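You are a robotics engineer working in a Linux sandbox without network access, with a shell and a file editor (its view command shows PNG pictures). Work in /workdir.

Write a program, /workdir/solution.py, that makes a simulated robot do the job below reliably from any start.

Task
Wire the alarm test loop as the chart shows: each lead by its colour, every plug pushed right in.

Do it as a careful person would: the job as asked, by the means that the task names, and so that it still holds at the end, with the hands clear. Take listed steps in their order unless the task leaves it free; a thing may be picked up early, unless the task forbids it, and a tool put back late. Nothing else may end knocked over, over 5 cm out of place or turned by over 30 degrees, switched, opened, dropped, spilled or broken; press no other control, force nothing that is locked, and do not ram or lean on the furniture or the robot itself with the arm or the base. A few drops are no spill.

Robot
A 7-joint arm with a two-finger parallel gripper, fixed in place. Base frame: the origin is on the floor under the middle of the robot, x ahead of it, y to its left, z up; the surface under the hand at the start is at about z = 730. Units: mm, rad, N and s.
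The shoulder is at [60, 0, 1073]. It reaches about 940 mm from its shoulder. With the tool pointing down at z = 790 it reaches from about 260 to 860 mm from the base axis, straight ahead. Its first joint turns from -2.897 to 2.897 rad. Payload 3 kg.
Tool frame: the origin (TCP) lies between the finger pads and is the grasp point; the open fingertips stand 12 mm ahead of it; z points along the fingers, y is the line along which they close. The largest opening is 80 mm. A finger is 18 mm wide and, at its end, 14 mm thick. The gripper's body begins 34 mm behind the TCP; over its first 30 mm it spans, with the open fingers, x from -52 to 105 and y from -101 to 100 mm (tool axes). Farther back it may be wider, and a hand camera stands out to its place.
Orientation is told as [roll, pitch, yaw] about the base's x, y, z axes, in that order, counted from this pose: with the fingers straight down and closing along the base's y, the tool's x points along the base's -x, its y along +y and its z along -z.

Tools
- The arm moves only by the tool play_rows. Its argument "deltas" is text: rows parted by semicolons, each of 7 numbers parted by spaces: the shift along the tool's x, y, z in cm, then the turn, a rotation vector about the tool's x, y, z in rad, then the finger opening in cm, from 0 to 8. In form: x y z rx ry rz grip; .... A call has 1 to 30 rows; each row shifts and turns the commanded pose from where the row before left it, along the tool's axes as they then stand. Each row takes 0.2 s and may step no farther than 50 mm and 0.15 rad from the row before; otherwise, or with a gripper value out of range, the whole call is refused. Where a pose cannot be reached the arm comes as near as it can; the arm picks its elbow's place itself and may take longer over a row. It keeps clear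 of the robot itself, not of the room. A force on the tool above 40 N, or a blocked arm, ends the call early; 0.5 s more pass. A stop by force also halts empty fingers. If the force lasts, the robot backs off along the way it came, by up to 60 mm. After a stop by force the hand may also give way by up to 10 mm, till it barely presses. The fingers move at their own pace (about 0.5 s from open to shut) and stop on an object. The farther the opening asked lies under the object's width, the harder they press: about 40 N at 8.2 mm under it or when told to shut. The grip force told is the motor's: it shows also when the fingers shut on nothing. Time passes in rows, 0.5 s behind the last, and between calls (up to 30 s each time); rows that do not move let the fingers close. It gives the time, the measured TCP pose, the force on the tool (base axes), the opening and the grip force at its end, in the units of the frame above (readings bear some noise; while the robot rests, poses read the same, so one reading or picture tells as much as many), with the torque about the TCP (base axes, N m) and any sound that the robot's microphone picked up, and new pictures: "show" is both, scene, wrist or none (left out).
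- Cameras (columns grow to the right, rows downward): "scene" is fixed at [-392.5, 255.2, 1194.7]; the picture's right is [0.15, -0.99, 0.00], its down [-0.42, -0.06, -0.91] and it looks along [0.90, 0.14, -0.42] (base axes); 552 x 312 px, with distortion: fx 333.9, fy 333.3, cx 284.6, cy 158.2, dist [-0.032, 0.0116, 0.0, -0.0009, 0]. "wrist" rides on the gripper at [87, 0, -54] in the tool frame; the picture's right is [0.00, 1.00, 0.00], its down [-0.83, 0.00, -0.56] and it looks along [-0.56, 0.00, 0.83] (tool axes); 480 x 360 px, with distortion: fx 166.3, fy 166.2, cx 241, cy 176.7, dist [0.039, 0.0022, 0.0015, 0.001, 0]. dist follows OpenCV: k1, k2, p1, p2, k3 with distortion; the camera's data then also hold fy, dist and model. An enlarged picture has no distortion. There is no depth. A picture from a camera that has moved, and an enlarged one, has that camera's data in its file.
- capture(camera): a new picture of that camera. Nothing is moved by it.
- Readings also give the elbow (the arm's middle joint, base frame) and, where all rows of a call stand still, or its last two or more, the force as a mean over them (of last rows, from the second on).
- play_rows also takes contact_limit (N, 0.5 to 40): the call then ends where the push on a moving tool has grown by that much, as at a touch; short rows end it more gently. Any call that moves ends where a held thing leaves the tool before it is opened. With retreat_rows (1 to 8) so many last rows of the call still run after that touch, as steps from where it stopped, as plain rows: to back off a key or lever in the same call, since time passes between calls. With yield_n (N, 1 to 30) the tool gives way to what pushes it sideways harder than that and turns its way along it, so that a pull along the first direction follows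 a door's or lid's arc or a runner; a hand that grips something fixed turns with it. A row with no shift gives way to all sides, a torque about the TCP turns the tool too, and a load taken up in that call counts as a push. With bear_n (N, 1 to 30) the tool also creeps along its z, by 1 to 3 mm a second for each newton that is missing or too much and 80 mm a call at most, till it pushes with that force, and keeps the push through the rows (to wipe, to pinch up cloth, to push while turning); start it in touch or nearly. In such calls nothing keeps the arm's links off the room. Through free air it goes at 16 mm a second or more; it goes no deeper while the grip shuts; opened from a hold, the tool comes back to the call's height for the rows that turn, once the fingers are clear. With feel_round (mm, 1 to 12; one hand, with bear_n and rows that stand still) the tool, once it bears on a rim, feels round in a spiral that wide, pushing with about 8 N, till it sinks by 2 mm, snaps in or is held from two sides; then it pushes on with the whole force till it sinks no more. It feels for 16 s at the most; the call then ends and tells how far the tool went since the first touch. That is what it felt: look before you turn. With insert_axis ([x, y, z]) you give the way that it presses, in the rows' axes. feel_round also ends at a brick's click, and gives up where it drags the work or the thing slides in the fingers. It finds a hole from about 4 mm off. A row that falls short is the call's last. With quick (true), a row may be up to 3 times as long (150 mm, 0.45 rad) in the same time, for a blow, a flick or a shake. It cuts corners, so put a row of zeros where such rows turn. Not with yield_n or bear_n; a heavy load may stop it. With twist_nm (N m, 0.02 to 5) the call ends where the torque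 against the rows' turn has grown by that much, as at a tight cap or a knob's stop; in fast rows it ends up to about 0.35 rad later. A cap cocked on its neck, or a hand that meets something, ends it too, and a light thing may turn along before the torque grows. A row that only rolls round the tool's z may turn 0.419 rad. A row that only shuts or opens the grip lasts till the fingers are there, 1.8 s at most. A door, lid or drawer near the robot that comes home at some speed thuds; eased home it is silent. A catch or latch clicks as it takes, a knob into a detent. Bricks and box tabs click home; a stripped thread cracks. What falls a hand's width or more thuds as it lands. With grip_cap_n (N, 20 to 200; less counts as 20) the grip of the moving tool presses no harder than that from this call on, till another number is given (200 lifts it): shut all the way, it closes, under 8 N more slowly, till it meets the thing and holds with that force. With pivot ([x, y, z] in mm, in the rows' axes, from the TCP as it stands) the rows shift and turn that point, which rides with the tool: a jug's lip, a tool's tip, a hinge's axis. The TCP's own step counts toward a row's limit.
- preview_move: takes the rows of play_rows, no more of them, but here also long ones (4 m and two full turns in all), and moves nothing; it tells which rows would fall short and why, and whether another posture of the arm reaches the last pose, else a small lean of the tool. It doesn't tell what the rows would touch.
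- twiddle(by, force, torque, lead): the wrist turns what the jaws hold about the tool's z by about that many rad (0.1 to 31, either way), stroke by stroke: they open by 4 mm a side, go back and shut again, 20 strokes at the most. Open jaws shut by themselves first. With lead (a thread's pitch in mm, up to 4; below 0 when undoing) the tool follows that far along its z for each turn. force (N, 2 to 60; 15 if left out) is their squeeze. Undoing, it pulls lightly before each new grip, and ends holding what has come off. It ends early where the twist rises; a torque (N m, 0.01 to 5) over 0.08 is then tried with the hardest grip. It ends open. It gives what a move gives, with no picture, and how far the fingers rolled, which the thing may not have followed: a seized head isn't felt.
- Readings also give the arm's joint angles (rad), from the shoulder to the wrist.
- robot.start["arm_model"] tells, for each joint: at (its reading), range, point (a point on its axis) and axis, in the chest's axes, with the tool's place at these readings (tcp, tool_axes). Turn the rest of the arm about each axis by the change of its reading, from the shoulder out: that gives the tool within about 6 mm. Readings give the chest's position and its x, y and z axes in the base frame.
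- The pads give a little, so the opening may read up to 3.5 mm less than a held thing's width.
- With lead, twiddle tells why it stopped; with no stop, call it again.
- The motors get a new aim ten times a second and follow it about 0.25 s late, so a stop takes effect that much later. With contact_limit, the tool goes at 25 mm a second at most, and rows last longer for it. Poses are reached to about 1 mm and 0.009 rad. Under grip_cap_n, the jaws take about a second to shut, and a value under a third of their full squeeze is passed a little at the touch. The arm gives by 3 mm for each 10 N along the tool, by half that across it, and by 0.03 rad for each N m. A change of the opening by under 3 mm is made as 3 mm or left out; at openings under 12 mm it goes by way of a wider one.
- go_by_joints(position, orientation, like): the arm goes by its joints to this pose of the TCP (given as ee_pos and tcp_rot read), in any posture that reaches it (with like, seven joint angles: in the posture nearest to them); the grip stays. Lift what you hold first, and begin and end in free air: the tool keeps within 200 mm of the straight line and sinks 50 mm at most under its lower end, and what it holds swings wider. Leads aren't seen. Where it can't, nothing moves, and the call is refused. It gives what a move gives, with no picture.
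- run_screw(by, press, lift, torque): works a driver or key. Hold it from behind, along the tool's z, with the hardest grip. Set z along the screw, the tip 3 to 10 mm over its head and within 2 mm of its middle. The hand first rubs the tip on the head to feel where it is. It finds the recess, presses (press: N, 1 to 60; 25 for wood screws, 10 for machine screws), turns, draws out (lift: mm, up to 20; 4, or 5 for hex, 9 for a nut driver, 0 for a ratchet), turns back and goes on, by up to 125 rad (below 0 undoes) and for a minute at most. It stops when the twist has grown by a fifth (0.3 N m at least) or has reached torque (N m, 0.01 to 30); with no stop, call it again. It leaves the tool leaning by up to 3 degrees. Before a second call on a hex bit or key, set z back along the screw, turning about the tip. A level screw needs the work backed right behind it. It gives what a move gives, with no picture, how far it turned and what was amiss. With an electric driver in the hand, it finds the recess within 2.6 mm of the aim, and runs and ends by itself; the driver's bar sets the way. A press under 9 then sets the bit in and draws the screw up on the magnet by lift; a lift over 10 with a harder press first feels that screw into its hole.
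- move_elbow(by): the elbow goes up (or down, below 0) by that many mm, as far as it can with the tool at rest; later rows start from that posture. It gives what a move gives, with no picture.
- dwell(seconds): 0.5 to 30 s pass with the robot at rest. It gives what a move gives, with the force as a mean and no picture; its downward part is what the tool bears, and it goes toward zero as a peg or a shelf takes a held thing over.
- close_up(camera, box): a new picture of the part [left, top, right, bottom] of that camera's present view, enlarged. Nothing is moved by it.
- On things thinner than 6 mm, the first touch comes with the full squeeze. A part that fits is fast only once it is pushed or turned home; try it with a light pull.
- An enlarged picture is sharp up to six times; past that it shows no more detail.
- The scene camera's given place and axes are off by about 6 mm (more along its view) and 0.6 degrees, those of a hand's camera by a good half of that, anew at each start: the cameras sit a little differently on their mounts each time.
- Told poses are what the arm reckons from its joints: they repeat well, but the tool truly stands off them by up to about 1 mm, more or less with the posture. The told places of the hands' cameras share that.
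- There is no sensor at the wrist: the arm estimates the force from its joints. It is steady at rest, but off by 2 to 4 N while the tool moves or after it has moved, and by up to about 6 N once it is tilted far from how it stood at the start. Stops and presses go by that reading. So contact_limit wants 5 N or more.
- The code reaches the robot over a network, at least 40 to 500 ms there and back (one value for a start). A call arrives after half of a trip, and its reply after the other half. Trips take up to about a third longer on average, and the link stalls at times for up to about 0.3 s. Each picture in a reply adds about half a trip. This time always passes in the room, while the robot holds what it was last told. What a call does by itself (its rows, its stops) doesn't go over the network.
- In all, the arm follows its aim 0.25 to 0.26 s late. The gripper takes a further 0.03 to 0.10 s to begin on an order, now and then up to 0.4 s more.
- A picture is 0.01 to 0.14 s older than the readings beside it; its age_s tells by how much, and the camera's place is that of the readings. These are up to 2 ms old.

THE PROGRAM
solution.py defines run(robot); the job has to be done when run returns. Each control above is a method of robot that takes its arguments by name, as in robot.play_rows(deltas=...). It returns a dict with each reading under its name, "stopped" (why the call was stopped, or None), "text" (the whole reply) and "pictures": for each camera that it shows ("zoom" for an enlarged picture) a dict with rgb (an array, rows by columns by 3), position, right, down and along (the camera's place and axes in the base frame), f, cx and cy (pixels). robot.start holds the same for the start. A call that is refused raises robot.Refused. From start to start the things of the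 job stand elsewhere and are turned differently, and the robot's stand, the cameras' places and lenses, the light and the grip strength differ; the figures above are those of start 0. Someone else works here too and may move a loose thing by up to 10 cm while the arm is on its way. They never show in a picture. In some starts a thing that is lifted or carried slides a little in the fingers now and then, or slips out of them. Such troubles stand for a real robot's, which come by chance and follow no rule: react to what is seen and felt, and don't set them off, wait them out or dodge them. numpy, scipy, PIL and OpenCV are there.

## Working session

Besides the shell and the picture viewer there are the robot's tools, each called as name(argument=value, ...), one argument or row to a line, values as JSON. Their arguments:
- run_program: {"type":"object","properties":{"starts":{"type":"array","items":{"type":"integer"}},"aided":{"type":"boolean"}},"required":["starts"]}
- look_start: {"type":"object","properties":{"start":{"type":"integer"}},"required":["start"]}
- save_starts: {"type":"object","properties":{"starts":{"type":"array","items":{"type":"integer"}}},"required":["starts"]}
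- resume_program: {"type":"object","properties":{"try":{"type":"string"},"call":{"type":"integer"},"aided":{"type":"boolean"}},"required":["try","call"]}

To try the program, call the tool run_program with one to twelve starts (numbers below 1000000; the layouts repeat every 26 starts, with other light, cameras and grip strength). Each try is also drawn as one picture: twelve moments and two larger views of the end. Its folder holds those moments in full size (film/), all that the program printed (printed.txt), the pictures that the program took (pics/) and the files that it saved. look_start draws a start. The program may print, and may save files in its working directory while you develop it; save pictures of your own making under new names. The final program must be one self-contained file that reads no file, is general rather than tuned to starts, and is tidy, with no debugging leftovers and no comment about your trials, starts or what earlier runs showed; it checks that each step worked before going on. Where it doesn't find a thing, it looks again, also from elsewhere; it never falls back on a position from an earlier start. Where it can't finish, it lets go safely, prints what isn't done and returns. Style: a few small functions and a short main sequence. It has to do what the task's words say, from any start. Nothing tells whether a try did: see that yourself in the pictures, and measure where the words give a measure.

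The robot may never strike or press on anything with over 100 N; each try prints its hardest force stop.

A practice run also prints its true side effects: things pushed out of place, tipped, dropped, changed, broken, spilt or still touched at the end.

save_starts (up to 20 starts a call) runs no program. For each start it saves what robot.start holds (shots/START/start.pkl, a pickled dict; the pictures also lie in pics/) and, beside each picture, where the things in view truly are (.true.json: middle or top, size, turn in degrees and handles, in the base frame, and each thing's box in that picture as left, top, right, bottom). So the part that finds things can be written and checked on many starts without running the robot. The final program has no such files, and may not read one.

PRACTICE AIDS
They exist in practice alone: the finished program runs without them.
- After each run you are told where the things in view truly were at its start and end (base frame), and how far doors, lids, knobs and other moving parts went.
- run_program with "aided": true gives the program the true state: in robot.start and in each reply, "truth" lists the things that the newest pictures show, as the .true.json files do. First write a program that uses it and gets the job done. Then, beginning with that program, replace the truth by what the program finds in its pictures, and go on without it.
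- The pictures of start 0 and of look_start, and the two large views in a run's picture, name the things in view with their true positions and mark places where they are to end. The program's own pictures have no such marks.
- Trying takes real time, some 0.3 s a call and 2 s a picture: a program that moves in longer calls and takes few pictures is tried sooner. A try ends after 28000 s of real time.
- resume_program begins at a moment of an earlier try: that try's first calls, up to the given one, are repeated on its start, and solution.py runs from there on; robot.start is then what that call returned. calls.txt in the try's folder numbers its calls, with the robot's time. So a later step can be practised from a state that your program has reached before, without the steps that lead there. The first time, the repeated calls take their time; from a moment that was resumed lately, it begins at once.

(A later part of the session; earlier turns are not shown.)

```bash
cd /workdir && cat src/e_job.py
```

```text
# ---------------------------------------------------------------- looking and getting about

LOOKOUTS = (410, 380, 90), (300, 330, 90), (520, 330, 90), (450, 200, 45), (450, 0, 0), (410, -380, -90)
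LEAN_BIAS = 1.2 * DEG  # by which a barrel's outline overstates its droop


class Lookout:
    """The arm in the row's frame, and what its camera finds."""

    def __init__(self, robot):
        self.arm = Arm(robot)
        self.row = self.chart = self.white = None
        self.fast = set()  # the sockets whose plug was heard to snap in

    def here(self):
        return self.row.to_row(self.arm.aim[0])

    def go(self, at, yaw=FACING, lean=0.0, roll=0.0, **options):
        return self.arm.move(self.row.pose(at, yaw, lean, roll), **options)

    def sweep(self, at, yaw, lean, **options):
        """Ease straight there, the hand turning the way that its last joint allows."""
        arm, row, start = self.arm, self.row, self.here()
        first = arm.unwound(arm.aim[0], yaw_of(arm.aim[1])) - row.angle
        last = arm.unwound(row.to_base(at), yaw + row.angle) - row.angle
        return arm.move(*[row.pose(start + (at - start) * t, first + (last - first) * t, lean)
                          for t in np.sin(np.linspace(0, np.pi / 2, 21)[1:]) ** 2], **options)

    def rise(self, height=HIGH, **options):
        """Straight up, and back from the devices."""
        (pos, rot), (x, y, z) = self.arm.aim, self.here()
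        return z > height - 1 or self.arm.move((pos + UP * min(45, height - z), rot),
                                               (self.row.to_base([x, min(y, -70), height]), rot), **options)

    def fly(self, at, yaw=FACING, lean=0.0, roll=0.0):
        """With an empty hand: up, across by the joints, and down to the pose."""
        self.rise()
        above = self.row.pose([at[0], min(at[1], -70), max(at[2], HIGH)], yaw, lean)
        if not (self.arm.swing_to(*above) or self.arm.move(above)):
            return False
        return at[2] >= HIGH or self.go(at, yaw, lean, roll)

    def find_row(self):
        """Look for the sockets from one place after another."""
        arm = self.arm
        for x, y, yaw in LOOKOUTS:
            pose = np.array([x, y, BENCH_TOP + 270]), tool(yaw * DEG, 10 * DEG)
            if arm.swing_to(*pose) or arm.move(pose):
                self.row = spot_row(arm.look(), yaw * DEG)
                if self.row and self.calibrate():
                    return True
        return False

    def calibrate(self):
        """Fit the row and the camera's mounting to close views of the sockets."""
        pictures = []
        for at, yaw, lean in (((-190, -80, 125), 135, 0), ((-190, -60, 90), 90, 0), ((-130, -80, 125), 45, 5),
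                              ((130, -80, 125), 45, 15), ((150, -60, 100), 90, 25), ((130, -80, 125), 135, 5)):
            if self.go(at, yaw * DEG, lean * DEG) if pictures else self.fly(at, yaw * DEG, lean * DEG):
                pictures.append(self.arm.look().picture)
        row, fix = self.row, np.zeros(6)
        for reach, least in ((20, 8), (6, 15)):
            sightings = [(picture, socket_marks(View(picture, fix), row, reach)) for picture in pictures]
            if sum(len(marks) for _, marks in sightings) < least:
                return False
            row, fix, misfit = fit_row(sightings, row)
        log('row', row.numbers, fix[:3], misfit, sum(len(marks) for _, marks in sightings))
        if misfit < 2:
            self.row, self.arm.fix = row, fix
        return misfit < 2

    def find_chart(self):
        """Read the chart behind the devices, from several places if need be."""
        for x, y, z, lean in ((0, -70, 260, 45), (0, -110, 230, 45), (60, -90, 300, 40), (-40, -130, 300, 50)):
            if self.fly((x, y, z), FACING, lean * DEG):
                self.chart = read_chart(self.arm.look([90, 20, 390, 245]), self.row)
                if self.chart:
                    return True
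        return False

    def survey(self, aside=0):
        """Look over the whole bench; aside moves the viewpoints."""
        views, xs = [], [-275, -35, 205]
        for x in xs[::-1] if self.here()[0] > 0 else xs:
            at = (x - aside, -95 - abs(aside) / 2, HIGH)
            self.go(at, lean=-10 * DEG) if views else self.fly(at, lean=-10 * DEG)
            views.append(self.arm.look([90, 0, 390, 225]))
        if self.white is None:
            self.white = np.median(views[1].rgb.reshape(-1, 3), axis=0)
        dump(self, views)
        return Bench(views, self.row, self.white, self.chart, self.fast)

    def look_again(self, plug):
        """The plug as it shows from close by, or None if it no longer lies there."""
        row, start = self.row, np.r_[plug.at[:2], plug.yaw]
        view = self.arm.look_at(row.to_base(plug.at), 4.5)
        mask = paint(cv2.GaussianBlur(view.rgb, (0, 0), 1), self.white, DIMMEST * 0.1, 0.3) == plug.colour
        (x, y, yaw), filled = fit_barrel(
            view, mask, lambda p: (row.to_base([*p[:2], RADIUS]), heading(p[2] + row.angle)), [start], [2, 2, 0.08])
        log('again', np.r_[x, y, yaw] - start, filled)
        if filled < 0.8 or np.hypot(x - start[0], y - start[1]) > 12:
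            return None
        return Plug(plug.colour, np.array([x, y, RADIUS]), yaw)

    def look_in_hand(self, colour, held):
        """The barrel's middle in the tool frame and the lean that makes it level, with the view."""
        pos, rot = self.arm.pos, self.arm.rot
        view = self.arm.look_at(pos + rot @ (held[:3] + [-11, 0, 0]), 4)
        rgb = cv2.GaussianBlur(view.rgb, (0, 0), 1) + 2.0
        grey = np.median((rgb / rgb.mean(-1, keepdims=True)).reshape(-1, 3), axis=0)
        mask = paint(rgb, 150 * grey, DIMMEST * 0.1, 0.2) == colour
        starts = [held + [x, 0, z, lean] for x, z, lean in product((0, -5, 5), (0, -3, 3), (0, -0.15, 0.15))]
        found, filled = fit_barrel(view, mask, lambda p: (pos + rot @ p[:3], rot @ [-np.cos(p[3]), 0, np.sin(p[3])]),
                                   starts, [1.5, 0.5, 1, 0.04], 4)
        log('in hand', found[:3], found[3] / DEG, 'was', held[:3], held[3] / DEG, filled)
        between_pads = (abs(found[:3] - [-2, 0, 10]) < [12, 4, 9]).all()
        return (found + [0, 0, 0, LEAN_BIAS] if filled > 0.8 and between_pads else None), view


# ---------------------------------------------------------------- handling the leads

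ENTERED, STAYS = 18.0, 22.0  # depths of the pin: guided by its socket, safe to let go
PUSH, TUG = 25.0, 14.0  # N: the push that seats a plug, the hardest pull on a cord
ROCKING = np.repeat([1.5, -1.5, -1.5, 1.5], 3) * DEG
ASIDE = Plug(None, np.array([-255.0, -145.0, RADIUS]), np.pi)  # the landing for a lead that is put back


class Hand(Lookout):
    """The moves that the job is made of. Those that another follows from tell whether they worked."""

    def holding(self):
        return self.arm.opening == 0 and 10.5 < self.arm.gap < 14.2

    def approach(self, at, yaw, lean, opening, roll=0.0):
        self.rise()
        self.arm.jaws(opening)
        return self.fly(at + HOVER * UP, yaw, lean, roll)

    def close_on(self, at, yaw, lean, roll=0.0):
        """Come down round a barrel and grip it."""
        opening = self.arm.opening
        if not self.go(at, yaw, lean, roll, step=4, contact_limit=10):
            return False
        log('down', self.row.to_row(self.arm.pos) - at, self.arm.force)
        self.arm.jaws(0)
        log('gap', self.arm.gap)
        if not self.holding():
            self.arm.jaws(opening)
        return self.holding()

    def drag(self, drag):
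        """Set the shut fingers on a cord and draw it along the bench."""
        if (self.approach(drag.at, drag.yaw, drag.lean, 0)
                and self.go(drag.at + 6 * UP, drag.yaw, drag.lean, step=4, contact_limit=12)
                and self.go(drag.at, drag.yaw, drag.lean, step=3)):
            self.go(drag.at + drag.shift, drag.yaw, drag.lean, step=5, contact_limit=22)
        log('dragged', self.here() - drag.at, self.arm.force, self.arm.gap)
        end = self.here()
        self.go(end + 12 * UP, drag.yaw, drag.lean)
        self.go(end + 0.4 * (drag.at - end) + 20 * UP, drag.yaw, drag.lean, step=12)
        self.shed()

    def shed(self):
        """Rise from among the cords, and shake off any that hangs on the fingers."""
        x, y, _ = self.here()
        rot = self.arm.aim[1]
        for aside in (0, 30, -30):
            self.arm.move((self.arm.aim[0] + UP * (70 - self.here()[2]), rot),
                          (self.row.to_base([x + aside, min(y, -85), 70]), rot), step=15, contact_limit=TUG)
            for opening in (70, 0, 70) if aside else (70,):
                self.arm.jaws(opening)
            if self.rise(contact_limit=7):
                return
            log('hooked')

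    def pick(self, plug, grasp):
        """Take a plug that lies on the bench; gives how it is held, or None."""
        seen = self.approach(grasp.at, grasp.yaw, grasp.lean, grasp.opening) and self.look_again(plug)
        if seen and self.close_on(grasp.at + seen.at - plug.at,
                                  grasp.yaw + np.clip(wrap(seen.yaw - plug.yaw), -0.06, 0.06), grasp.lean):
            return hold(grasp.lean, self.row.to_row(self.arm.pos)[2] - RADIUS)
        return None

    def hoist(self, lean):
        """Lift the held lead until it hangs clear of all others."""
        yaw, rightmost = (0, 100) if np.cos(yaw_of(self.arm.aim[1]) - self.row.angle) > 0 else (np.pi, -40)
        top = np.array([np.clip(self.here()[0], -220, rightmost), -115, HOIST])
        return self.rise(CARRY, step=10, contact_limit=TUG) and self.sweep(top, yaw, lean, contact_limit=TUG)

    def lay(self, landing):
        """Lay the hanging lead on top of the others, its far plug at the landing."""
        path, yaw = laying_path(landing)
        return (self.sweep(path[0], yaw, LEANS[0])
                and self.arm.move(*[self.row.pose(at, yaw, LEANS[0]) for at in path], step=14))

    def poised(self, socket, held, roll, depth, offset=0.0):
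        """The pose that holds the plug level, its tip that deep in the socket."""
        pos, rot = self.row.pose(tcp_at(socket, held, roll, depth), FACING, held[3], roll)
        return pos + offset, rot

    def depth(self, held):
        """How far the held plug's tip is behind the devices' face."""
        return self.row.to_row(self.arm.pos + self.arm.rot @ held[:3])[1] + HALF + PIN

    def carry(self, socket, held, roll):
        """Bring the held plug before the socket."""
        return (self.rise(CARRY, step=10, contact_limit=TUG)
                and self.sweep(np.r_[tcp_at(socket, held, roll, -40)[:2], CARRY], FACING, held[3], contact_limit=TUG)
                and self.arm.move(self.poised(socket, held, roll, -40), step=18) and self.holding())

    def insert(self, planner, socket, held):
        """Line the held plug up with the socket, push it in and let go."""
        arm, row = self.arm, self.row
        self.fast.discard(socket)
        for _ in range(3):
            held, view = self.look_in_hand(self.chart[socket], held)
            way = held is not None and self.holding() and planner.way_in(socket, held)
            log('way', way)
            if not way:
                return False
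            deepest, roll = way
            seen = see_socket(view, row, socket, 4)
            offset = 0.0 if seen is None else seen - row.sockets[socket]
            poised = partial(self.poised, socket, held, roll, offset=offset)
            if arm.move(poised(-40), poised(-7), step=12):
                unloaded, arm.snapped = arm.force, False
                if self.enter(poised, held):
                    self.push_home(socket, deepest + 8 * (deepest == PIN) - self.depth(held), unloaded)
                    if socket in self.fast or self.depth(held) > STAYS:
                        self.let_go()
                        return True
            if not arm.move((arm.pos - 25 * row.inward, arm.aim[1]), poised(-40), step=10):
                return False
        return False

    def enter(self, poised, held):
        """Bring the pin well into the hole; feel for it if it meets the rim."""
        arm = self.arm
        arm.move(poised(ENTERED), step=1.6, contact_limit=16)
        reached = self.depth(held)
        log('entered', self.depth(held), arm.force)
        if reached < 9 and arm.move(poised(min(reached, 0) - 1), step=3):
            arm.move(arm.aim, arm.aim, bear_n=10, feel_round=5, insert_axis=(arm.aim[1].T @ self.row.inward).tolist())
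            arm.aim = arm.pos, arm.rot
            log('felt', self.depth(held), arm.force, arm.reply.get('heard'))
        return self.depth(held) > min(9, max(reached, 0) + 5) and self.holding()

    def push_home(self, socket, farthest, unloaded):
        """Push the held plug until it has snapped in and stands, giving way sideways and rocking it if it sticks."""
        arm, inward, mouth = self.arm, self.row.inward, self.row.sockets[socket]
        start, gone, rocking = arm.pos, 0.0, iter(ROCKING)
        for _ in range(40):
            force, before, gone = arm.force - unloaded, gone, (arm.pos - start) @ inward
            push = -force @ inward
            stands = push > PUSH - 6 and gone - before < 0.8
            pitch = next(rocking, None) if stands else 0.0
            log('  push', gone, 'of', farthest, force, pitch, arm.reply.get('heard'))
            if arm.snapped:
                self.fast.add(socket)
            if stands and socket in self.fast or pitch is None or gone > farthest - 0.5:
                break
            shift = min((PUSH - push) / 3, 3, farthest - gone + 1) * inward + 0.15 * (force + push * inward)
            rock = Rotation.from_rotvec(pitch * self.row.axes[:, 0]).as_matrix()
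            if not arm.move((mouth + rock @ (arm.aim[0] - mouth) + shift, rock @ arm.aim[1]), step=2):
                break
        if socket not in self.fast: log('no snap')

    def let_go(self):
        """Take the load off, open, and back away from the devices."""
        self.arm.move((self.arm.pos, self.arm.aim[1]))
        self.arm.jaws(24)
        self.arm.move((self.arm.aim[0] - 8 * self.row.inward + 4 * UP, self.arm.aim[1]))

    def put_down(self, at, yaw):
        """Lay what the hand may still hold on the bench, and open."""
        log('failed', self.arm.reply['stopped'])
        if self.arm.opening == 0 and self.arm.gap > 2:
            if np.linalg.norm((self.here() - at)[:2]) > 50:
                self.rise(CARRY, step=18)
                self.sweep(np.r_[at[:2], CARRY], yaw, LEANS[0], step=18)
            self.go(np.r_[at[:2], 24], yaw, LEANS[0], step=5, contact_limit=8)
        self.arm.jaws(30)
        self.shed()

    def plug_in(self, planner, socket, grasp, held, landing):
        """Take the held plug to its socket; with a landing, lay the lead out anew on the way."""
        hoisted = landing and self.hoist(grasp.lean)
        if ((landing is None or hoisted and self.lay(landing)) and self.carry(socket, held, grasp.roll)
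                and self.insert(planner, socket, held)):
            return True
        if hoisted and self.holding() and self.hoist(grasp.lean) and self.lay(ASIDE):
            self.put_down(ASIDE.at + [440, 0, 0], 0)
        else:
            self.put_down(np.minimum(grasp.at, [300, -90, 0]), grasp.yaw)
        return False

    def wire(self, planner, plug, grasp, socket, landing=None):
        """Take a plug from the bench to its socket."""
        held = self.pick(plug, grasp)
        return held is not None and self.plug_in(planner, socket, grasp, held, landing)

    def draw_back(self, grasp, distance):
        """Take hold of the plug in a socket and pull it back."""
        if not (self.approach(grasp.at, FACING, grasp.lean, grasp.opening, grasp.roll)
                and self.close_on(grasp.at, FACING, grasp.lean, grasp.roll)):
            return False
        if not distance or self.go(grasp.at - [0, distance, 0], FACING, grasp.lean, grasp.roll, step=3):
            return True
        self.let_go()
        return False

    def plug_anew(self, planner, grasp, socket, landing=None):
        """Pull a plug out and put it in again; with a landing, lay its lead out anew in between."""
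        return self.draw_back(grasp, PIN + 25) and self.plug_in(planner, socket, grasp, hold(grasp.lean), landing)

    def press_in(self, grasp, socket, gap):
        """Push home the plug that is in a socket. One that has not snapped in is given a run-up."""
        self.arm.snapped, gap = False, max(gap, 0)
        run_up = 0 if socket in self.fast else max(15 - gap, 0)
        if self.draw_back(grasp, run_up):
            self.arm.move((self.arm.pos, self.arm.aim[1]))
            self.push_home(socket, gap + run_up + 10, self.arm.force)
            self.let_go()


# ---------------------------------------------------------------- the job

MOST_STEPS = 60
HOME_WITHIN = 1.5  # the widest gap that a seated plug may seem to show


class Job(Hand):
    """Chooses the next move from what a survey shows."""

    def __init__(self, robot):
        super().__init__(robot)
        self.chance = np.random.default_rng(0)
        self.tries, self.steps = Counter(), iter(range(MOST_STEPS))

    def undone(self, bench):
        """The sockets whose plug is not both seen and heard to be right in."""
        return [s for s in range(len(self.chart)) if bench.plugged.get(s, PIN) > HOME_WITHIN or s not in self.fast]

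    def first_moves(self, planner, colour, sockets):
        """(cost, kind, move) for a loose lead. Those near the devices or the bench's edge come first."""
        plugs = [p for p in planner.bench.plugs if p.colour == colour]
        landings = list(planner.landings(colour, sockets))
        if not (plugs and landings):
            return
        cost, socket, landing = min(landings, key=lambda option: option[0])
        out = -np.array([p.at[1] for p in plugs])
        cost += min((out.mean() - 100) / 7, (250 - out.max()) / 12)
        grasps = [planner.grasp(plug, socket, DROOP) for plug in plugs]
        for plug, grasp in zip(plugs, grasps):
            if grasp:
                yield cost + grasp.cost, 'first', partial(self.wire, planner, plug, grasp, socket, landing)
            drag = (self.tries[colour, 'first'] > 1 or not any(grasps)) and planner.drag(plug)
            if drag:
                yield cost + 4 + 0.3 * drag.cost, 'drag', partial(self.drag, drag)

    def second_moves(self, planner, colour, sockets):
        """(cost, kind, move) for a lead with one plug in; if it can be, it is finished at once."""
        taken, free = sorted(sockets, key=lambda s: s not in planner.bench.plugged)
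        for plug in planner.bench.plugs:
            grasp = plug.colour == colour and planner.grasp(plug, free)
            if grasp:
                yield (grasp.cost - 25 + 12 * self.tries[colour, 'second'], 'second',
                       partial(self.wire, planner, plug, grasp, free))
        landings = [option for option in planner.landings(colour, sockets) if option[1] == taken]
        grasp = planner.regrasp(taken)
        if grasp and landings:
            cost, _, landing = min(landings, key=lambda option: option[0])
            yield cost + 6, 'anew', partial(self.plug_anew, planner, grasp, taken, landing)

    def pressing_moves(self, planner, sockets):
        """(cost, kind, move) for the plugs that are in these sockets, but not right in."""
        for socket in set(sockets) & set(self.undone(planner.bench)) & set(planner.bench.plugged):
            grasp, tries = planner.regrasp(socket), self.tries[self.chart[socket], socket]
            if grasp and tries % 3 < 2:
                yield 30 * tries - 40, socket, partial(self.press_in, grasp, socket, planner.bench.plugged[socket])
            elif grasp:
                yield 30 * tries - 40, socket, partial(self.plug_anew, planner, grasp, socket)

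    def step(self, bench):
        """Make the most promising move; False if the survey offers none."""
        planner, options = Planner(self.arm, self.row, bench, self.chance), []
        for colour in range(len(COLOURS)):
            sockets = [s for s, c in enumerate(self.chart) if c == colour]
            count = sum(s in bench.plugged for s in sockets)
            moves = list(self.pressing_moves(planner, sockets))
            if count < 2:
                moves += (self.second_moves if count else self.first_moves)(planner, colour, sockets)
            options += [(cost + self.tries[colour, kind] * self.chance.uniform(1, 4), (colour, kind), move)
                        for cost, kind, move in moves]
        if not options:
            return False
        _, (colour, kind), move = min(options, key=lambda option: option[0])
        self.tries[colour, kind] += 1
        if kind in ('first', 'anew'):
            self.tries[colour, 'second'] = 0
        draw(bench, move)
        move()
        return True

    def wire_up(self):
        """Look and move in turn until all plugs are in; gives the last survey."""
        bench = self.survey()
        for count in self.steps:
            if not self.undone(bench):
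                break
            bench = self.survey(0 if self.step(bench) else (40, -30, 0, 20, -50, 0)[count % 6])
        return bench

    def firm_up(self, bench):
        """Push each plug once more: a tug on its cord may have eased it out."""
        planner = Planner(self.arm, self.row, bench, self.chance)
        for socket, gap in bench.plugged.items():
            log('FIRM', socket)
            grasp = planner.regrasp(socket)
            if grasp:
                self.press_in(grasp, socket, gap)

    def work(self):
        """Do the job; gives what is left undone, in words."""
        if not (self.find_row() and self.find_chart()):
            return ['the sockets or the chart could not be made out, so nothing is wired']
        self.firm_up(self.wire_up())
        bench = self.wire_up()
        self.fly((-20, -130, 300), lean=5 * DEG)
        draw(bench)
        return ['the %s plug for socket %d from the left is not right in' % (COLOURS[self.chart[s]], s + 1)
                for s in self.undone(bench)]


def run(robot):
    job = Job(robot)
    try:
        left = job.work()
    except robot.Refused as refusal:
        left = ['the wiring was broken off with %d of 10 plugs in (%s)' % (len(job.fast), refusal)]
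        if job.row:
            job.put_down(np.array([0.0, -140.0, 0.0]), FACING)
    for words in left:
        print('Not done: %s.' % words)
```

View /workdir/runs/032_start1003/film.png

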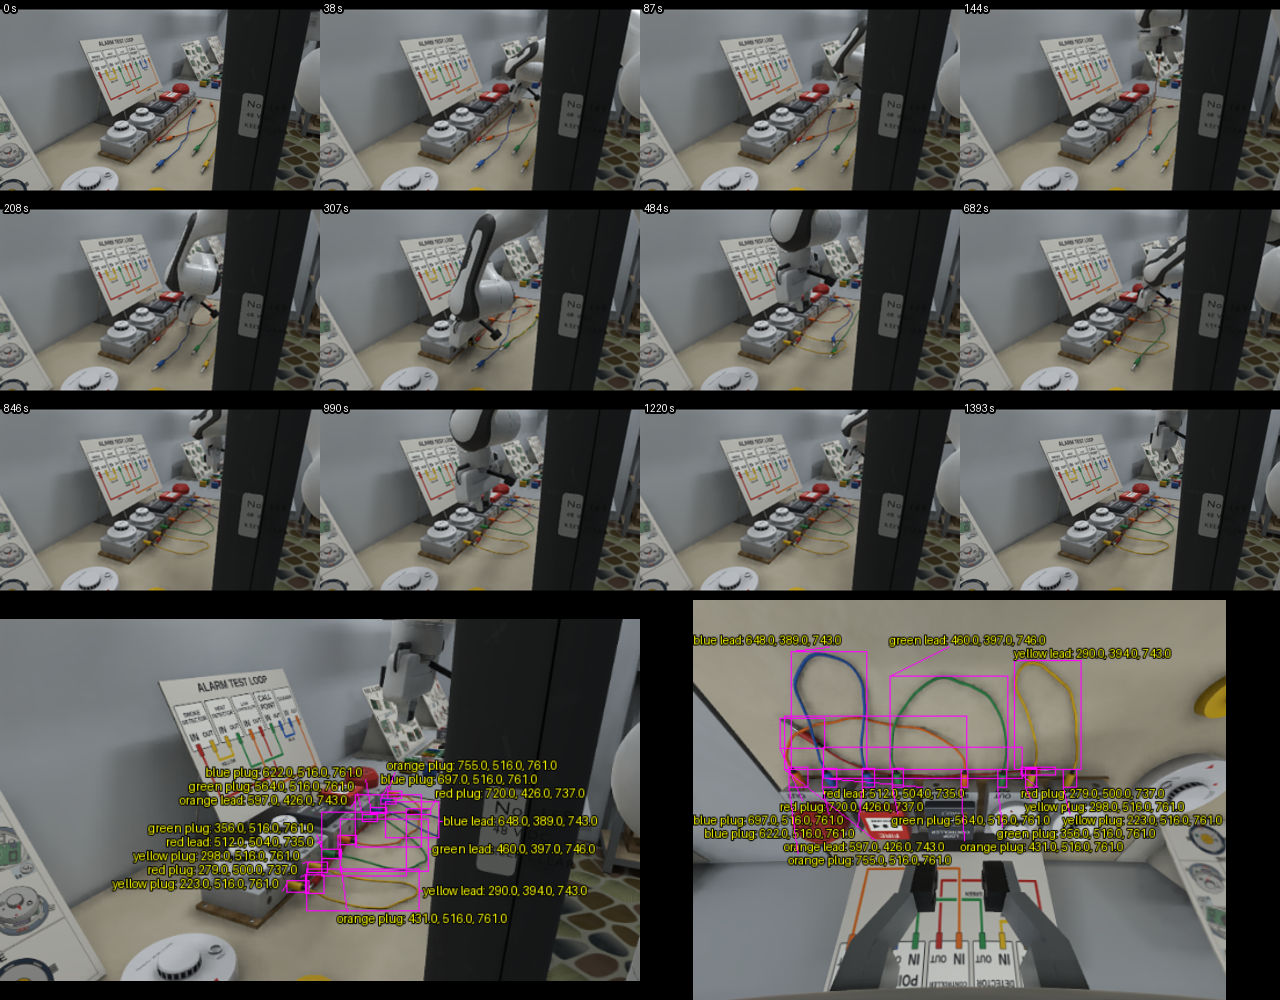

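```bash
cd /workdir && cat src/a_arm.py src/c_sight.py src/z_debug.py dev/build.sh dev/final.sh dev/t_step.py
```

```text
"""Wire the alarm test loop: read the chart, then push each lead's plugs into their sockets.

The hand camera finds the row of sockets and reads the chart. Then the bench is surveyed before
every move. A lead is hoisted clear of the others, laid on top of them and plugged in end by end;
one that the fingers cannot get at is first drawn into the open. A plug counts as right in once it
has been heard to snap and is seen to sit against its socket. Lengths are in mm, angles in rad.
"""
from collections import Counter, namedtuple
from copy import copy
from functools import partial
from itertools import product

import cv2
import numpy as np
from scipy import ndimage, optimize
from scipy.spatial.transform import Rotation

DEG = np.pi / 180
UP = np.array([0.0, 0.0, 1.0])
TOOL_DOWN = np.diag([-1.0, 1.0, -1.0])
SHOULDER = (60.0, 0.0, 0.0)  # from the chest


# ---------------------------------------------------------------- geometry

def turn(axis, angle):
    return Rotation.from_euler(axis, angle).as_matrix()


def heading(yaw):
    return np.array([np.cos(yaw), np.sin(yaw), 0.0])


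def wrap(angle):
    return (angle + np.pi) % (2 * np.pi) - np.pi


def tool(yaw, lean=0.0, roll=0.0):
    """Tool axes: the camera faces yaw, the fingers lean that way, and all rolls about that line."""
    return turn('z', yaw) @ turn('x', roll) @ TOOL_DOWN @ turn('y', -lean)


def yaw_of(rot):
    return np.arctan2(-rot[0, 1], rot[1, 1])


def grid(xs, ys):
    """Points (x, y, 0), rows along ys and columns along xs."""
    x, y = np.meshgrid(xs, ys)
    return np.stack([x, y, np.zeros_like(x)], -1).astype(float)


class View:
    """A picture of the hand camera, its told pose set right by a small shift and turn."""

    def __init__(self, picture, fix):
        self.picture = picture
        self.rgb = picture['rgb']
        axes = np.array([picture[k] for k in ('right', 'down', 'along')]).T
        self.eye = picture['position'] + axes @ fix[:3]
        self.axes = axes @ Rotation.from_rotvec(fix[3:]).as_matrix()

    def project(self, points):
        p, local = self.picture, (np.asarray(points) - self.eye) @ self.axes
        depth = np.maximum(local[..., 2], 1e-3)
        x, y = np.clip(local[..., 0] / depth, -9, 9), np.clip(local[..., 1] / depth, -9, 9)
        k1, k2, p1, p2, k3 = p.get('dist', np.zeros(5))
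        r = x * x + y * y
        gain = 1 + r * (k1 + r * (k2 + r * k3))
        u = x * gain + 2 * p1 * x * y + p2 * (r + 2 * x * x)
        v = y * gain + 2 * p2 * x * y + p1 * (r + 2 * y * y)
        return np.stack([p['cx'] + p['f'] * u, p['cy'] + p.get('fy', p['f']) * v], -1)

    def sees(self, points, margin=0):
        uv = self.project(points)
        return ((uv >= margin) & (uv <= np.array(self.rgb.shape[1::-1]) - 1 - margin)).all(-1)

    def sample(self, points, image=None):
        """The picture, or a map of its size, at a two-dimensional array of points."""
        uv = self.project(points).astype(np.float32)
        return cv2.remap(self.rgb if image is None else image, uv[..., 0], uv[..., 1],
                         cv2.INTER_LINEAR, borderMode=cv2.BORDER_REPLICATE)

    def around(self, point, reach, factor):
        """The pixels within reach of a point, enlarged."""
        p, corner = self.picture, self.project(point) - reach
        warp = np.c_[np.eye(2), -corner] * factor
        part = copy(self)
        part.rgb = cv2.warpAffine(self.rgb, warp, (2 * reach * factor,) * 2, flags=cv2.INTER_CUBIC)
        part.picture = dict(p, cx=(p['cx'] - corner[0]) * factor, cy=(p['cy'] - corner[1]) * factor,
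                            f=p['f'] * factor, fy=p.get('fy', p['f']) * factor)
        return part


# ---------------------------------------------------------------- the arm

class Arm:
    """Straight moves to poses in the base frame, the jaws, and the hand camera."""

    def __init__(self, robot):
        self.robot = robot
        self.fix = np.zeros(6)
        self.opening, self.snapped = 80.0, False
        self.note(robot.start)
        self.aim = self.pos, self.rot
        self.shoulder = np.add(robot.start['chest position'], SHOULDER)
        lens = self.look().picture
        self.lens = dict(lens, position=self.rot.T @ (lens['position'] - self.pos),
                         **{k: self.rot.T @ lens[k] for k in ('right', 'down', 'along')})

    def note(self, reply):
        self.reply = reply
        self.pos = np.array(reply['ee_pos'], float)
        self.rot = turn('xyz', reply['tcp_rot']) @ TOOL_DOWN
        self.gap = reply['finger_gap']
        self.snapped |= 'snap' in str(reply.get('heard'))
        self.force = np.array(reply.get('mean force', reply['wrist_force']), float)

    def rows(self, poses, step, swing=0.14):
        """Rows from the commanded pose through the poses, each with the pose that it ends at."""
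        (pos, rot), rows = self.aim, []
        for goal, axes in poses:
            spin = Rotation.from_matrix(rot.T @ axes).as_rotvec()
            count = int(np.ceil(max(np.linalg.norm(goal - pos) / step, np.linalg.norm(spin) / swing, 1)))
            shift = (goal - pos) / count
            for _ in range(count):
                numbers = np.r_[rot.T @ shift / 10, spin / count, self.opening / 10]
                pos, rot = pos + shift, rot @ Rotation.from_rotvec(spin / count).as_matrix()
                rows.append((' '.join('%.5f' % n for n in numbers), (pos, rot)))
        return rows

    def move(self, *poses, step=40, **options):
        """Go through the poses; False if the call was stopped or fell short."""
        rows = self.rows(poses, step)
        for first in range(0, len(rows), 30):
            part = rows[first:first + 30]
            self.note(self.robot.play_rows(deltas=';'.join(text for text, _ in part), **options))
            self.aim = part[-1][1]
            if self.reply['stopped'] or any(key.startswith('out of reach') for key in self.reply):
                self.aim = self.pos, self.rot
                return False
        return True

    def swing_to(self, pos, rot):
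        """Go by the joints, to the posture with the elbow up and the wrist unflipped."""
        ray = pos - self.shoulder
        azimuth = np.arctan2(ray[1], ray[0])
        like = [azimuth, 0.4, 0.0, 2.1, 0.0, 0.9, azimuth - self.unwound(pos, yaw_of(rot))]
        angles = Rotation.from_matrix(rot @ TOOL_DOWN).as_euler('xyz')
        try:
            self.note(self.robot.go_by_joints(position=pos.tolist(), orientation=angles.tolist(), like=like))
        except self.robot.Refused:
            return False
        arrived = not self.reply['stopped'] and np.linalg.norm(self.pos - pos) < 5
        self.aim = (pos, rot) if arrived else (self.pos, self.rot)
        return arrived

    def unwound(self, pos, yaw):
        """The yaw, counted from the middle of the last joint's range there without crossing its ends."""
        middle = np.arctan2(*(pos - self.shoulder)[1::-1]) + 45 * DEG
        return middle + wrap(yaw - middle)

    def within_reach(self, pos, rot, spare=0.0):
        """Whether the pose leaves the elbow a little bent and the last joint short of its ends."""
        ray = pos - 207 * rot[:, 2] - self.shoulder
        along = ray @ rot[:, 2]
        spin = wrap(yaw_of(rot) - np.arctan2(ray[1], ray[0]) - 45 * DEG)
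        return np.hypot(along, np.sqrt(ray @ ray - along ** 2) - 88) < 708 - spare and abs(spin) < 150 * DEG

    def jaws(self, opening):
        self.opening = opening
        self.move(self.aim, self.aim)

    def look(self, box=None):
        if box is None:
            return View(self.robot.capture(camera='wrist')['pictures']['wrist'], self.fix)
        reply = self.robot.close_up(camera='wrist', box=[int(b) for b in box])
        return View(reply['pictures']['zoom'], self.fix)

    def look_at(self, point, zoom):
        """An enlarged picture with the point as near its middle as can be."""
        full = np.array(self.lens['rgb'].shape[1::-1])
        size = np.round(full / zoom)
        middle = View(self.lens, self.fix).project(self.rot.T @ (point - self.pos))
        corner = np.clip(np.round(middle - size / 2), 0, full - size)
        return self.look([*corner, *(corner + size)])

# ---------------------------------------------------------------- colours and the chart

COLOURS = ('red', 'orange', 'yellow', 'green', 'blue')
HUES = np.array([-1.0, 22.0, 47.0, 145.0, 221.0])
DIMMEST = np.array([0.35, 0.7, 0.7, 0.3, 0.35])  # of each colour, as a share of the bench's brightness


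def shades(rgb, white):
    """Hue, saturation and brightness, with white taken for neutral and of brightness one."""
    return np.moveaxis(cv2.cvtColor((rgb / white).astype(np.float32), cv2.COLOR_RGB2HSV), -1, 0)


def paint(rgb, white, dimmest=DIMMEST, palest=0.4):
    """For each pixel the index of the lead colour that it has, or -1."""
    hue, saturation, value = shades(rgb, white)
    off = abs((hue[..., None] - HUES + 180) % 360 - 180)
    colour = off.argmin(-1)
    return np.where((off.min(-1) < 28) & (saturation > palest) & (value > dimmest[colour]), colour, -1)


def read_chart(view, row):
    """The colour for each socket: the line across the chart's ten wire ends. None if unreadable."""
    wall = grid(np.arange(-330, 330), np.arange(90, 420))[..., [0, 2, 1]] + [0, 200, 0]
    points = row.to_base(wall)
    seen, rgb = view.sees(points), view.sample(points)
    if not seen.any():
        return None
    white = np.median(rgb[seen & (rgb.sum(-1) >= np.percentile(rgb[seen].sum(-1), 70))], axis=0)
    votes = Counter()
    for line in np.where(seen, paint(rgb, white, DIMMEST * 0.7, 0.28), -1):
        runs, count = ndimage.label(line >= 0)
        runs = [np.nonzero(runs == n + 1)[0] for n in range(count)]
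        runs = [run for run in runs if len(run) > 2]
        order = tuple(int(np.bincount(line[run]).argmax()) for run in runs)
        steps = np.diff([run.mean() for run in runs])
        if sorted(order) == sorted(2 * list(range(5))) and steps.max() < 2 * steps.min():
            votes[order] += 1
    best = votes.most_common(1)
    return best[0][0] if best and best[0][1] >= 4 else None


# ---------------------------------------------------------------- plugs and cords on the bench

RADIUS, HALF = 7.0, 14.0  # of a plug's barrel
PIN, BOOT = 30.0, 10.0  # lengths before and behind the barrel
CELLS = grid(np.arange(-500, 385), np.arange(-290, 0))  # the bench before the row

Plug = namedtuple('Plug', 'colour at yaw')


def frame(yaw):
    """Rows: ahead, to the left, up."""
    return turn('z', yaw).T


def lookup(cells, points):
    """A map of the bench at points of the row's frame; zero outside it."""
    index = np.moveaxis(points[..., 1::-1] - CELLS[0, 0, 1::-1], -1, 0)
    return ndimage.map_coordinates(cells, index, order=1)


def bulky_things(colour, seen):
    """Where patches of one colour lie that are too wide to be part of a lead."""
    disc, solid = cv2.getStructuringElement(cv2.MORPH_ELLIPSE, (33, 33)), np.zeros(seen.shape, bool)
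    for index in range(len(COLOURS)):
        patches = ndimage.binary_closing(colour == index, iterations=2) | ~seen
        solid |= cv2.morphologyEx(patches.astype(np.uint8), cv2.MORPH_OPEN, disc) > 0
    return ndimage.binary_dilation(solid & (colour >= 0), iterations=4)


class Bench:
    """The bench from above, in the row's frame: where each colour lies, and the plugs.

    plugged tells for each socket with a plug in it how far that stands out; plugs are the loose ones.
    A plug that is known to be fast may be partly hidden.
    """

    def __init__(self, views, row, white, chart, fast):
        gaps = [seat_gap(views, row, socket, colour, white, 0.55 if socket in fast else 0.8)
                for socket, colour in enumerate(chart)]
        self.plugged = {socket: gap for socket, gap in enumerate(gaps) if gap is not None}
        points = row.to_base(CELLS + RADIUS * UP)
        far = np.array([np.where(v.sees(points), np.linalg.norm(points - v.eye, axis=-1), np.inf) for v in views])
        rgb = np.take_along_axis(np.array([v.sample(points) for v in views]), far.argmin(0)[None, ..., None], 0)[0]
        seen = np.isfinite(far.min(0))
        colour = np.where(seen & (CELLS[..., 1] < -3), paint(rgb, white), -1)
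        self.bulky = bulky_things(np.where(seen, paint(rgb, white, DIMMEST * 0.4), -1), seen)
        colour[self.bulky] = -1
        self.masks = [(colour == c).astype(np.float32) for c in range(len(COLOURS))]
        self.dark = np.clip((0.6 - shades(rgb, white)[2]) * 5, 0, 1) * (colour < 0)
        self.rgb = rgb  # debug
        self.plugs = [plug for c in range(len(COLOURS))
                      for plug in self.find_plugs(c, [s for s in self.plugged if chart[s] == c])]
        self.cords = (colour >= 0).astype(np.float32)
        for plug in self.plugs:
            local = abs((CELLS - plug.at) @ frame(plug.yaw).T)
            self.cords[(local[..., 0] < HALF + 5) & (local[..., 1] < RADIUS + 4) & (colour == plug.colour)] = 0

    def likeness(self, colour, at, yaw):
        """How well a barrel with its boot and cord explains the map at each of the points."""
        def share(cells, along, across):
            return lookup(cells, at[..., None, :] + grid(along, across).reshape(-1, 3) @ frame(yaw)).mean(-1)

        own = self.masks[colour]
        return (share(own, np.arange(-13, 14, 2), np.arange(-6, 7, 2))
                - 0.5 * share(own, np.arange(-12, 13, 3), [-13, -9, 9, 13])
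                - 0.2 * share(own, [-17, 17, 20], [-5, 0, 5])
                + 0.2 * share(self.dark, [-18, -20, -22], [-1, 1]) + 0.2 * share(own, [-27, -30, -33], [0]))

    def find_plugs(self, colour, taken):
        """The loose plugs of the lead that has plugs in the taken sockets."""
        full = ndimage.gaussian_filter(self.masks[colour], 5)
        near, found = grid(np.arange(-9, 10, 1.5), np.arange(-9, 10, 1.5)).reshape(-1, 3), []
        for seed in CELLS[(full == ndimage.maximum_filter(full, 15)) & (full > 0.55)]:
            yaws = np.arange(0, 360, 12) * DEG
            scores = np.array([self.likeness(colour, seed + near, yaw) for yaw in yaws])
            turned, place = np.unravel_index(scores.argmax(), scores.shape)
            start = np.r_[(seed + near[place])[:2], yaws[turned]]
            score, (x, y, yaw) = climb(lambda p: self.likeness(colour, np.r_[p[:2], 0], p[2]), start, [1, 1, 0.08])
            found.append((score, Plug(colour, np.array([x, y, RADIUS]), wrap(yaw))))
        plugs = []
        for score, plug in sorted(found, key=lambda f: -f[0]):
            plugged = any(abs(plug.at[0] - SOCKET_X[s]) < 25 and plug.at[1] > -20 - self.plugged[s] for s in taken)
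            if score > 0.8 and not plugged and all(np.linalg.norm(plug.at - p.at) > 12 for p in plugs):
                plugs.append(plug)
        return plugs[:2 - len(taken)]

    def follow(self, colour, at, yaw, length):
        """Points 6 mm apart along a cord, from at onward, as far as it shows."""
        points, lost, swings = [], 0, np.arange(-40, 41, 5) * DEG
        soft = ndimage.gaussian_filter(self.masks[colour], 1)
        while len(points) * 6 < length and lost < 6:
            rays = np.array([at + np.outer(np.arange(3, 20, 2), heading(yaw + s)) for s in swings])
            cover = lookup(soft, rays).mean(-1) - 0.15 * abs(swings)
            yaw += swings[cover.argmax()]
            at = at + 6 * heading(yaw)
            lost = lost + 1 if lookup(self.masks[colour], at[None])[0] < 0.5 else 0
            points.append(at)
        return np.array(points[:len(points) - lost]).reshape(-1, 3)


def climb(score, start, steps):
    """The best score near start, and where it is."""
    simplex = np.vstack([start, start + np.diag(steps)])
    best = optimize.minimize(lambda p: -score(p), start, method='Nelder-Mead',
                             options=dict(initial_simplex=simplex, xatol=0.01, fatol=1e-4, maxfev=300))
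    return -best.fun, best.x


def silhouette(view, centre, axis):
    """The pixels that a barrel fills, seen from behind."""
    side = np.cross(axis, UP) / np.linalg.norm(np.cross(axis, UP))
    angles = np.arange(0, 360, 15) * DEG
    ring = np.outer(np.cos(angles), side) + np.outer(np.sin(angles), np.cross(side, axis))
    shape = np.zeros(view.rgb.shape[:2], np.uint8)
    for fill, ends in ((1, ((HALF, 6.85), (-HALF, 6.85))), (0, ((-HALF, 3.9), (-HALF - BOOT, 2.8)))):
        rims = np.vstack([centre + along * axis + radius * ring for along, radius in ends])
        cv2.fillConvexPoly(shape, cv2.convexHull(np.round(view.project(rims) * 16).astype(np.int32)), fill, shift=4)
    return shape


def fit_barrel(view, mask, pose_of, starts, steps, tries=1):
    """The numbers whose barrel (centre, axis = pose_of(numbers)) best fills the mask, and how well."""
    area = float(silhouette(view, *pose_of(starts[0])).sum()) + 1
    gain = (2 * mask - 1).astype(np.float32)

    def score(numbers):
        return cv2.sumElems(gain * silhouette(view, *pose_of(numbers)))[0] / area

    tops = [climb(score, start, np.array(steps)) for start in sorted(starts, key=score)[-tries:]]
    _, numbers = climb(score, max(tops, key=lambda top: top[0])[1], np.array(steps) * 0.4)
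    shape = silhouette(view, *pose_of(numbers)) > 0
    return numbers, mask[shape].mean() if shape.any() else 0.0


def seat_gap(views, row, socket, colour, white, least):
    """How far a barrel of that colour stands off the socket's face; None if the socket holds none."""
    home = row.sockets[socket] - HALF * row.inward
    view = min(views, key=lambda v: np.linalg.norm(v.eye - home)).around(home - 12 * row.inward, 36, 4)
    mask = paint(view.rgb, white, DIMMEST * 0.4) == colour
    (gap, aside), filled = fit_barrel(view, mask, lambda p: (home + row.axes @ [p[1], -p[0], 0], row.inward),
                                      [np.array([gap, 0.0]) for gap in range(0, 25, 2)], [1, 0.5])
    if 0.5 < filled < 0.9 or filled > 0.5 and not -3 < gap < 0.5: log('seat', socket, gap, aside, filled)
    return gap if filled > least and abs(aside) < 3 and -4 < gap < 25 else None


# debugging aids
import os, pickle
_n = [0]; _arm = []; _f = open('log.txt', 'w')
_init = Arm.__init__
def _i(self, robot): _arm.append(self); _init(self, robot)
Arm.__init__ = _i
def log(*a):
    f = lambda v: ('%.2f' % v if isinstance(v, float) else '[' + ' '.join('%.1f' % u for u in v) + ']' if isinstance(v, np.ndarray) else str(v))
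    print('%.0f' % _arm[0].reply['time'], *map(f, a), file=_f, flush=True)
def dump(job, views):
    pics = [dict(v.picture, rgb=cv2.imencode('.png', v.rgb)[1]) for v in views]
    pickle.dump(dict(pics=pics, row=job.row.numbers, fix=job.arm.fix, white=job.white, chart=job.chart), open('s%02d.pkl' % _n[0], 'wb'))
def draw(bench, move=None):
    im = bench.rgb.copy(); P = lambda q: tuple(int(round(u)) for u in q[:2] - CELLS[0, 0, :2])
    for p in bench.plugs: cv2.line(im, P(p.at), P(p.at + 44 * heading(p.yaw)), (255, 0, 255), 1)
    name = move.func.__name__.upper() if move else 'END'; words = []
    for a in move.args if move else ():
        if isinstance(a, Plug):
            words += [COLOURS[a.colour], a.at[:2], a.yaw / DEG]
            if not any(a is p for p in bench.plugs): cv2.line(im, P(a.at), P(a.at + 44 * heading(a.yaw)), (0, 255, 255), 1); cv2.circle(im, P(a.at), 8, (0, 255, 255), 1)
        elif isinstance(a, (Grasp, Drag)):
            o = getattr(a, 'opening', 0) / 2
            for s in (-1, 1):
                q = a.at + np.array([[-7, s * o, 0], [11, s * o, 0], [11, s * (o + 15), 0], [-7, s * (o + 15), 0]]) @ frame(a.yaw)
                cv2.polylines(im, [np.array([P(u) for u in q])], True, (255, 255, 255), 1)
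            if isinstance(a, Drag): cv2.arrowedLine(im, P(a.at), P(a.at + a.shift), (255, 255, 255), 1); words += [a.at, np.array(a[2:4]) / DEG, a.shift]
            else: words += ['c%.1f z%.0f' % (a.cost, a.at[2]), np.array(a[2:5]) / DEG, a.opening]
        elif not isinstance(a, Planner): words.append(a)
    log('#%d' % _n[0], name, *words)
    if not move: log('gaps', np.array([bench.plugged.get(s, 99) for s in range(10)]))
    im = np.ascontiguousarray(im[::-1, :, ::-1]); cv2.putText(im, '%d %s t=%.0f' % (_n[0], name, _arm[0].reply['time']), (3, 284), 0, .6, (0, 255, 255), 2)
    cv2.imwrite('b%02d.png' % _n[0], im); _n[0] += 1
_note = Arm.note
def _nt(self, reply):
    _note(self, reply)
    odd = {k: v for k, v in reply.items() if k.startswith('out of') or (k == 'stopped' and v) or (k == 'heard' and v != 'snap')}
    if odd: log('!!!', str(odd).replace('the force on the tool passed its limit', 'F').replace('the commanded pose is now the measured one', '').replace('(the readings are from after the stop)', '')[:200], self.pos, self.force)
Arm.note = _nt
cd /workdir && cat src/[a-z]_*.py > solution.py && python3 -m pyflakes solution.py 2>/dev/null; python3 -m py_compile solution.py
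cd /workdir && cat src/[a-e]_*.py | grep -vE '(^\s*|: )(log|draw|dump)\(|# debug' > solution.py && python3 -m py_compile solution.py
exec(open('/workdir/dev/ld.py').read())
import time
class A(Arm):
    def __init__(s): s.shoulder=np.array([60,0,1073.])
def draw(b,move):
    print('  ',move.func.__name__,*[(COLOURS[a.colour],a.at[:2].round(0).tolist()) if isinstance(a,Plug) else (round(a.cost,1),round(a.lean/DEG)) if isinstance(a,(Grasp,Drag)) else a for a in move.args if not isinstance(a,Planner)])
    raise StopIteration
for f in sys.argv[1:]:
    bench,row,views,k=bench_of(f)
    j=Job.__new__(Job); j.arm=A(); j.row=row; j.chart=k['chart']; j.fast=set(bench.plugged); j.chance=np.random.default_rng(0); j.tries=Counter()
    t=time.time(); print(f[5:],end='')
    try: print(j.step(bench))
    except StopIteration: pass
```

```bash
cd /workdir && ls runs/032_start1003/pics | grep png | tr '\n' ' '; echo; cut -c1-110 runs/032_start1003/calls.txt | sed -n 1,90p
```

```text
000_scene.png 000_wrist.png 001_wrist.png 003_wrist.png 007_wrist.png 009_wrist.png 011_wrist.png 014_wrist.png 016_wrist.png 018_wrist.png 022_zoom.png 025_zoom.png 027_zoom.png 029_zoom.png 047_zoom.png 049_zoom.png 052_zoom.png 070_zoom.png 072_zoom.png 075_zoom.png 080_zoom.png 093_zoom.png 113_zoom.png 115_zoom.png 118_zoom.png 122_zoom.png 130_zoom.png 147_zoom.png 149_zoom.png 152_zoom.png 156_zoom.png 169_zoom.png 185_zoom.png 187_zoom.png 189_zoom.png 193_zoom.png 201_zoom.png 218_zoom.png 220_zoom.png 222_zoom.png 236_zoom.png 238_zoom.png 240_zoom.png 245_zoom.png 257_zoom.png 271_zoom.png 273_zoom.png 276_zoom.png 280_zoom.png 287_zoom.png 316_zoom.png 318_zoom.png 320_zoom.png 342_zoom.png 344_zoom.png 346_zoom.png 360_zoom.png 362_zoom.png 364_zoom.png 368_zoom.png 379_zoom.png 396_zoom.png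 398_zoom.png 400_zoom.png 404_zoom.png 411_zoom.png 427_zoom.png 429_zoom.png 431_zoom.png 433_zoom.png 435_zoom.png 437_zoom.png 439_zoom.png 442_zoom.png 444_zoom.png 446_zoom.png 448_zoom.png 450_zoom.png 452_zoom.png 454_zoom.png 456_zoom.png 471_zoom.png 474_zoom.png 476_zoom.png 478_zoom.png 480_zoom.png 482_zoom.png 484_zoom.png 486_zoom.png 488_zoom.png 490_zoom.png 492_zoom.png 494_zoom.png 496_zoom.png 498_zoom.png 500_zoom.png 502_zoom.png 504_zoom.png 506_zoom.png 522_zoom.png 524_zoom.png 526_zoom.png 528_zoom.png 530_zoom.png 532_zoom.png 534_zoom.png 536_zoom.png 538_zoom.png 540_zoom.png 543_zoom.png 545_zoom.png 547_zoom.png 549_zoom.png 551_zoom.png 553_zoom.png 555_zoom.png 557_zoom.png 572_zoom.png 574_zoom.png 576_zoom.png 578_zoom.png 581_zoom.png 583_zoom.png 585_zoom.png 587_zoom.png 589_zoom.png 591_zoom.png 593_zoom.png 595_zoom.png 597_zoom.png 599_zoom.png 601_zoom.png 603_zoom.png 605_zoom.png 607_zoom.png 623_zoom.png 625_zoom.png 627_zoom.png 629_zoom.png 631_zoom.png 633_zoom.png 635_zoom.png 637_zoom.png 639_zoom.png 641_zoom.png 643_zoom.png 645_zoom.png 647_zoom.png 649_zoom.png 651_zoom.png 653_zoom.png 655_zoom.png 657_zoom.png 673_zoom.png 675_zoom.png 677_zoom.png 679_zoom.png 681_zoom.png 683_zoom.png 685_zoom.png 687_zoom.png 689_zoom.png 691_zoom.png 693_zoom.png 695_zoom.png 697_zoom.png 699_zoom.png 701_zoom.png 703_zoom.png 705_zoom.png 707_zoom.png 723_zoom.png 725_zoom.png 727_zoom.png 729_zoom.png 731_zoom.png 733_zoom.png 735_zoom.png 737_zoom.png 739_zoom.png 741_zoom.png 743_zoom.png 745_zoom.png 747_zoom.png 749_zoom.png 751_zoom.png 753_zoom.png 755_zoom.png 757_zoom.png 773_zoom.png 775_zoom.png 777_zoom.png 779_zoom.png 781_zoom.png 783_zoom.png 785_zoom.png 787_zoom.png 789_zoom.png 791_zoom.png 793_zoom.png 795_zoom.png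 797_zoom.png 799_zoom.png 801_zoom.png 803_zoom.png 805_zoom.png 807_zoom.png 823_zoom.png 825_zoom.png 827_zoom.png 935_zoom.png 937_zoom.png 939_zoom.png 
1 0.1 s capture
2 2.6 s go_by_joints
3 2.7 s capture
4 4.4 s go_by_joints
5 5.5 s play_rows
6 5.6 s capture
7 7.5 s play_rows
8 7.6 s capture
9 9.4 s play_rows
10 9.6 s capture
11 11.7 s play_rows
12 11.8 s capture
13 13.6 s play_rows
14 13.8 s capture
15 15.8 s play_rows
16 15.9 s capture
17 17.4 s play_rows
18 20.1 s go_by_joints
19 20.2 s close_up
20 23.3 s go_by_joints
21 23.7 s close_up
22 25.8 s play_rows
23 25.9 s close_up
24 27.7 s play_rows
25 27.9 s close_up
26 32.0 s play_rows
27 33.2 s go_by_joints
28 34.7 s play_rows
29 37.9 s play_rows
30 39.1 s play_rows
31 44.5 s play_rows
32 45.5 s play_rows
33 47.0 s play_rows
34 49.1 s play_rows
35 50.6 s play_rows
36 56.4 s play_rows
37 58.0 s go_by_joints
38 58.1 s close_up
39 60.7 s play_rows
40 60.8 s close_up
41 62.9 s play_rows
42 63.0 s close_up
43 68.2 s play_rows
44 70.9 s go_by_joints
45 72.3 s play_rows
46 75.8 s play_rows
47 77.0 s play_rows
48 81.2 s play_rows
49 82.1 s play_rows
50 83.3 s play_rows
51 85.7 s play_rows
52 87.1 s play_rows
53 92.9 s play_rows
54 94.4 s go_by_joints
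55 94.5 s close_up
56 96.6 s play_rows
57 96.7 s close_up
58 98.8 s play_rows
59 98.9 s close_up
60 102.2 s play_rows
61 104.5 s go_by_joints
62 106.1 s play_rows
63 106.2 s close_up
64 109.7 s play_rows
65 111.0 s play_rows
66 114.7 s play_rows
67 133.1 s play_rows
68 137.9 s play_rows
69 144.1 s play_rows
70 153.6 s play_rows
71 155.1 s play_rows
72 155.2 s close_up
73 156.9 s play_rows
74 160.2 s play_rows
75 161.5 s play_rows
76 166.3 s play_rows
77 167.4 s play_rows
78 168.4 s play_rows
79 169.4 s play_rows
80 170.4 s play_rows
81 171.4 s play_rows
82 172.5 s play_rows
83 173.5 s play_rows
84 174.5 s play_rows
85 175.4 s play_rows
86 176.4 s play_rows
87 177.2 s play_rows
88 178.9 s play_rows
89 180.8 s go_by_joints
90 180.9 s close_up
```

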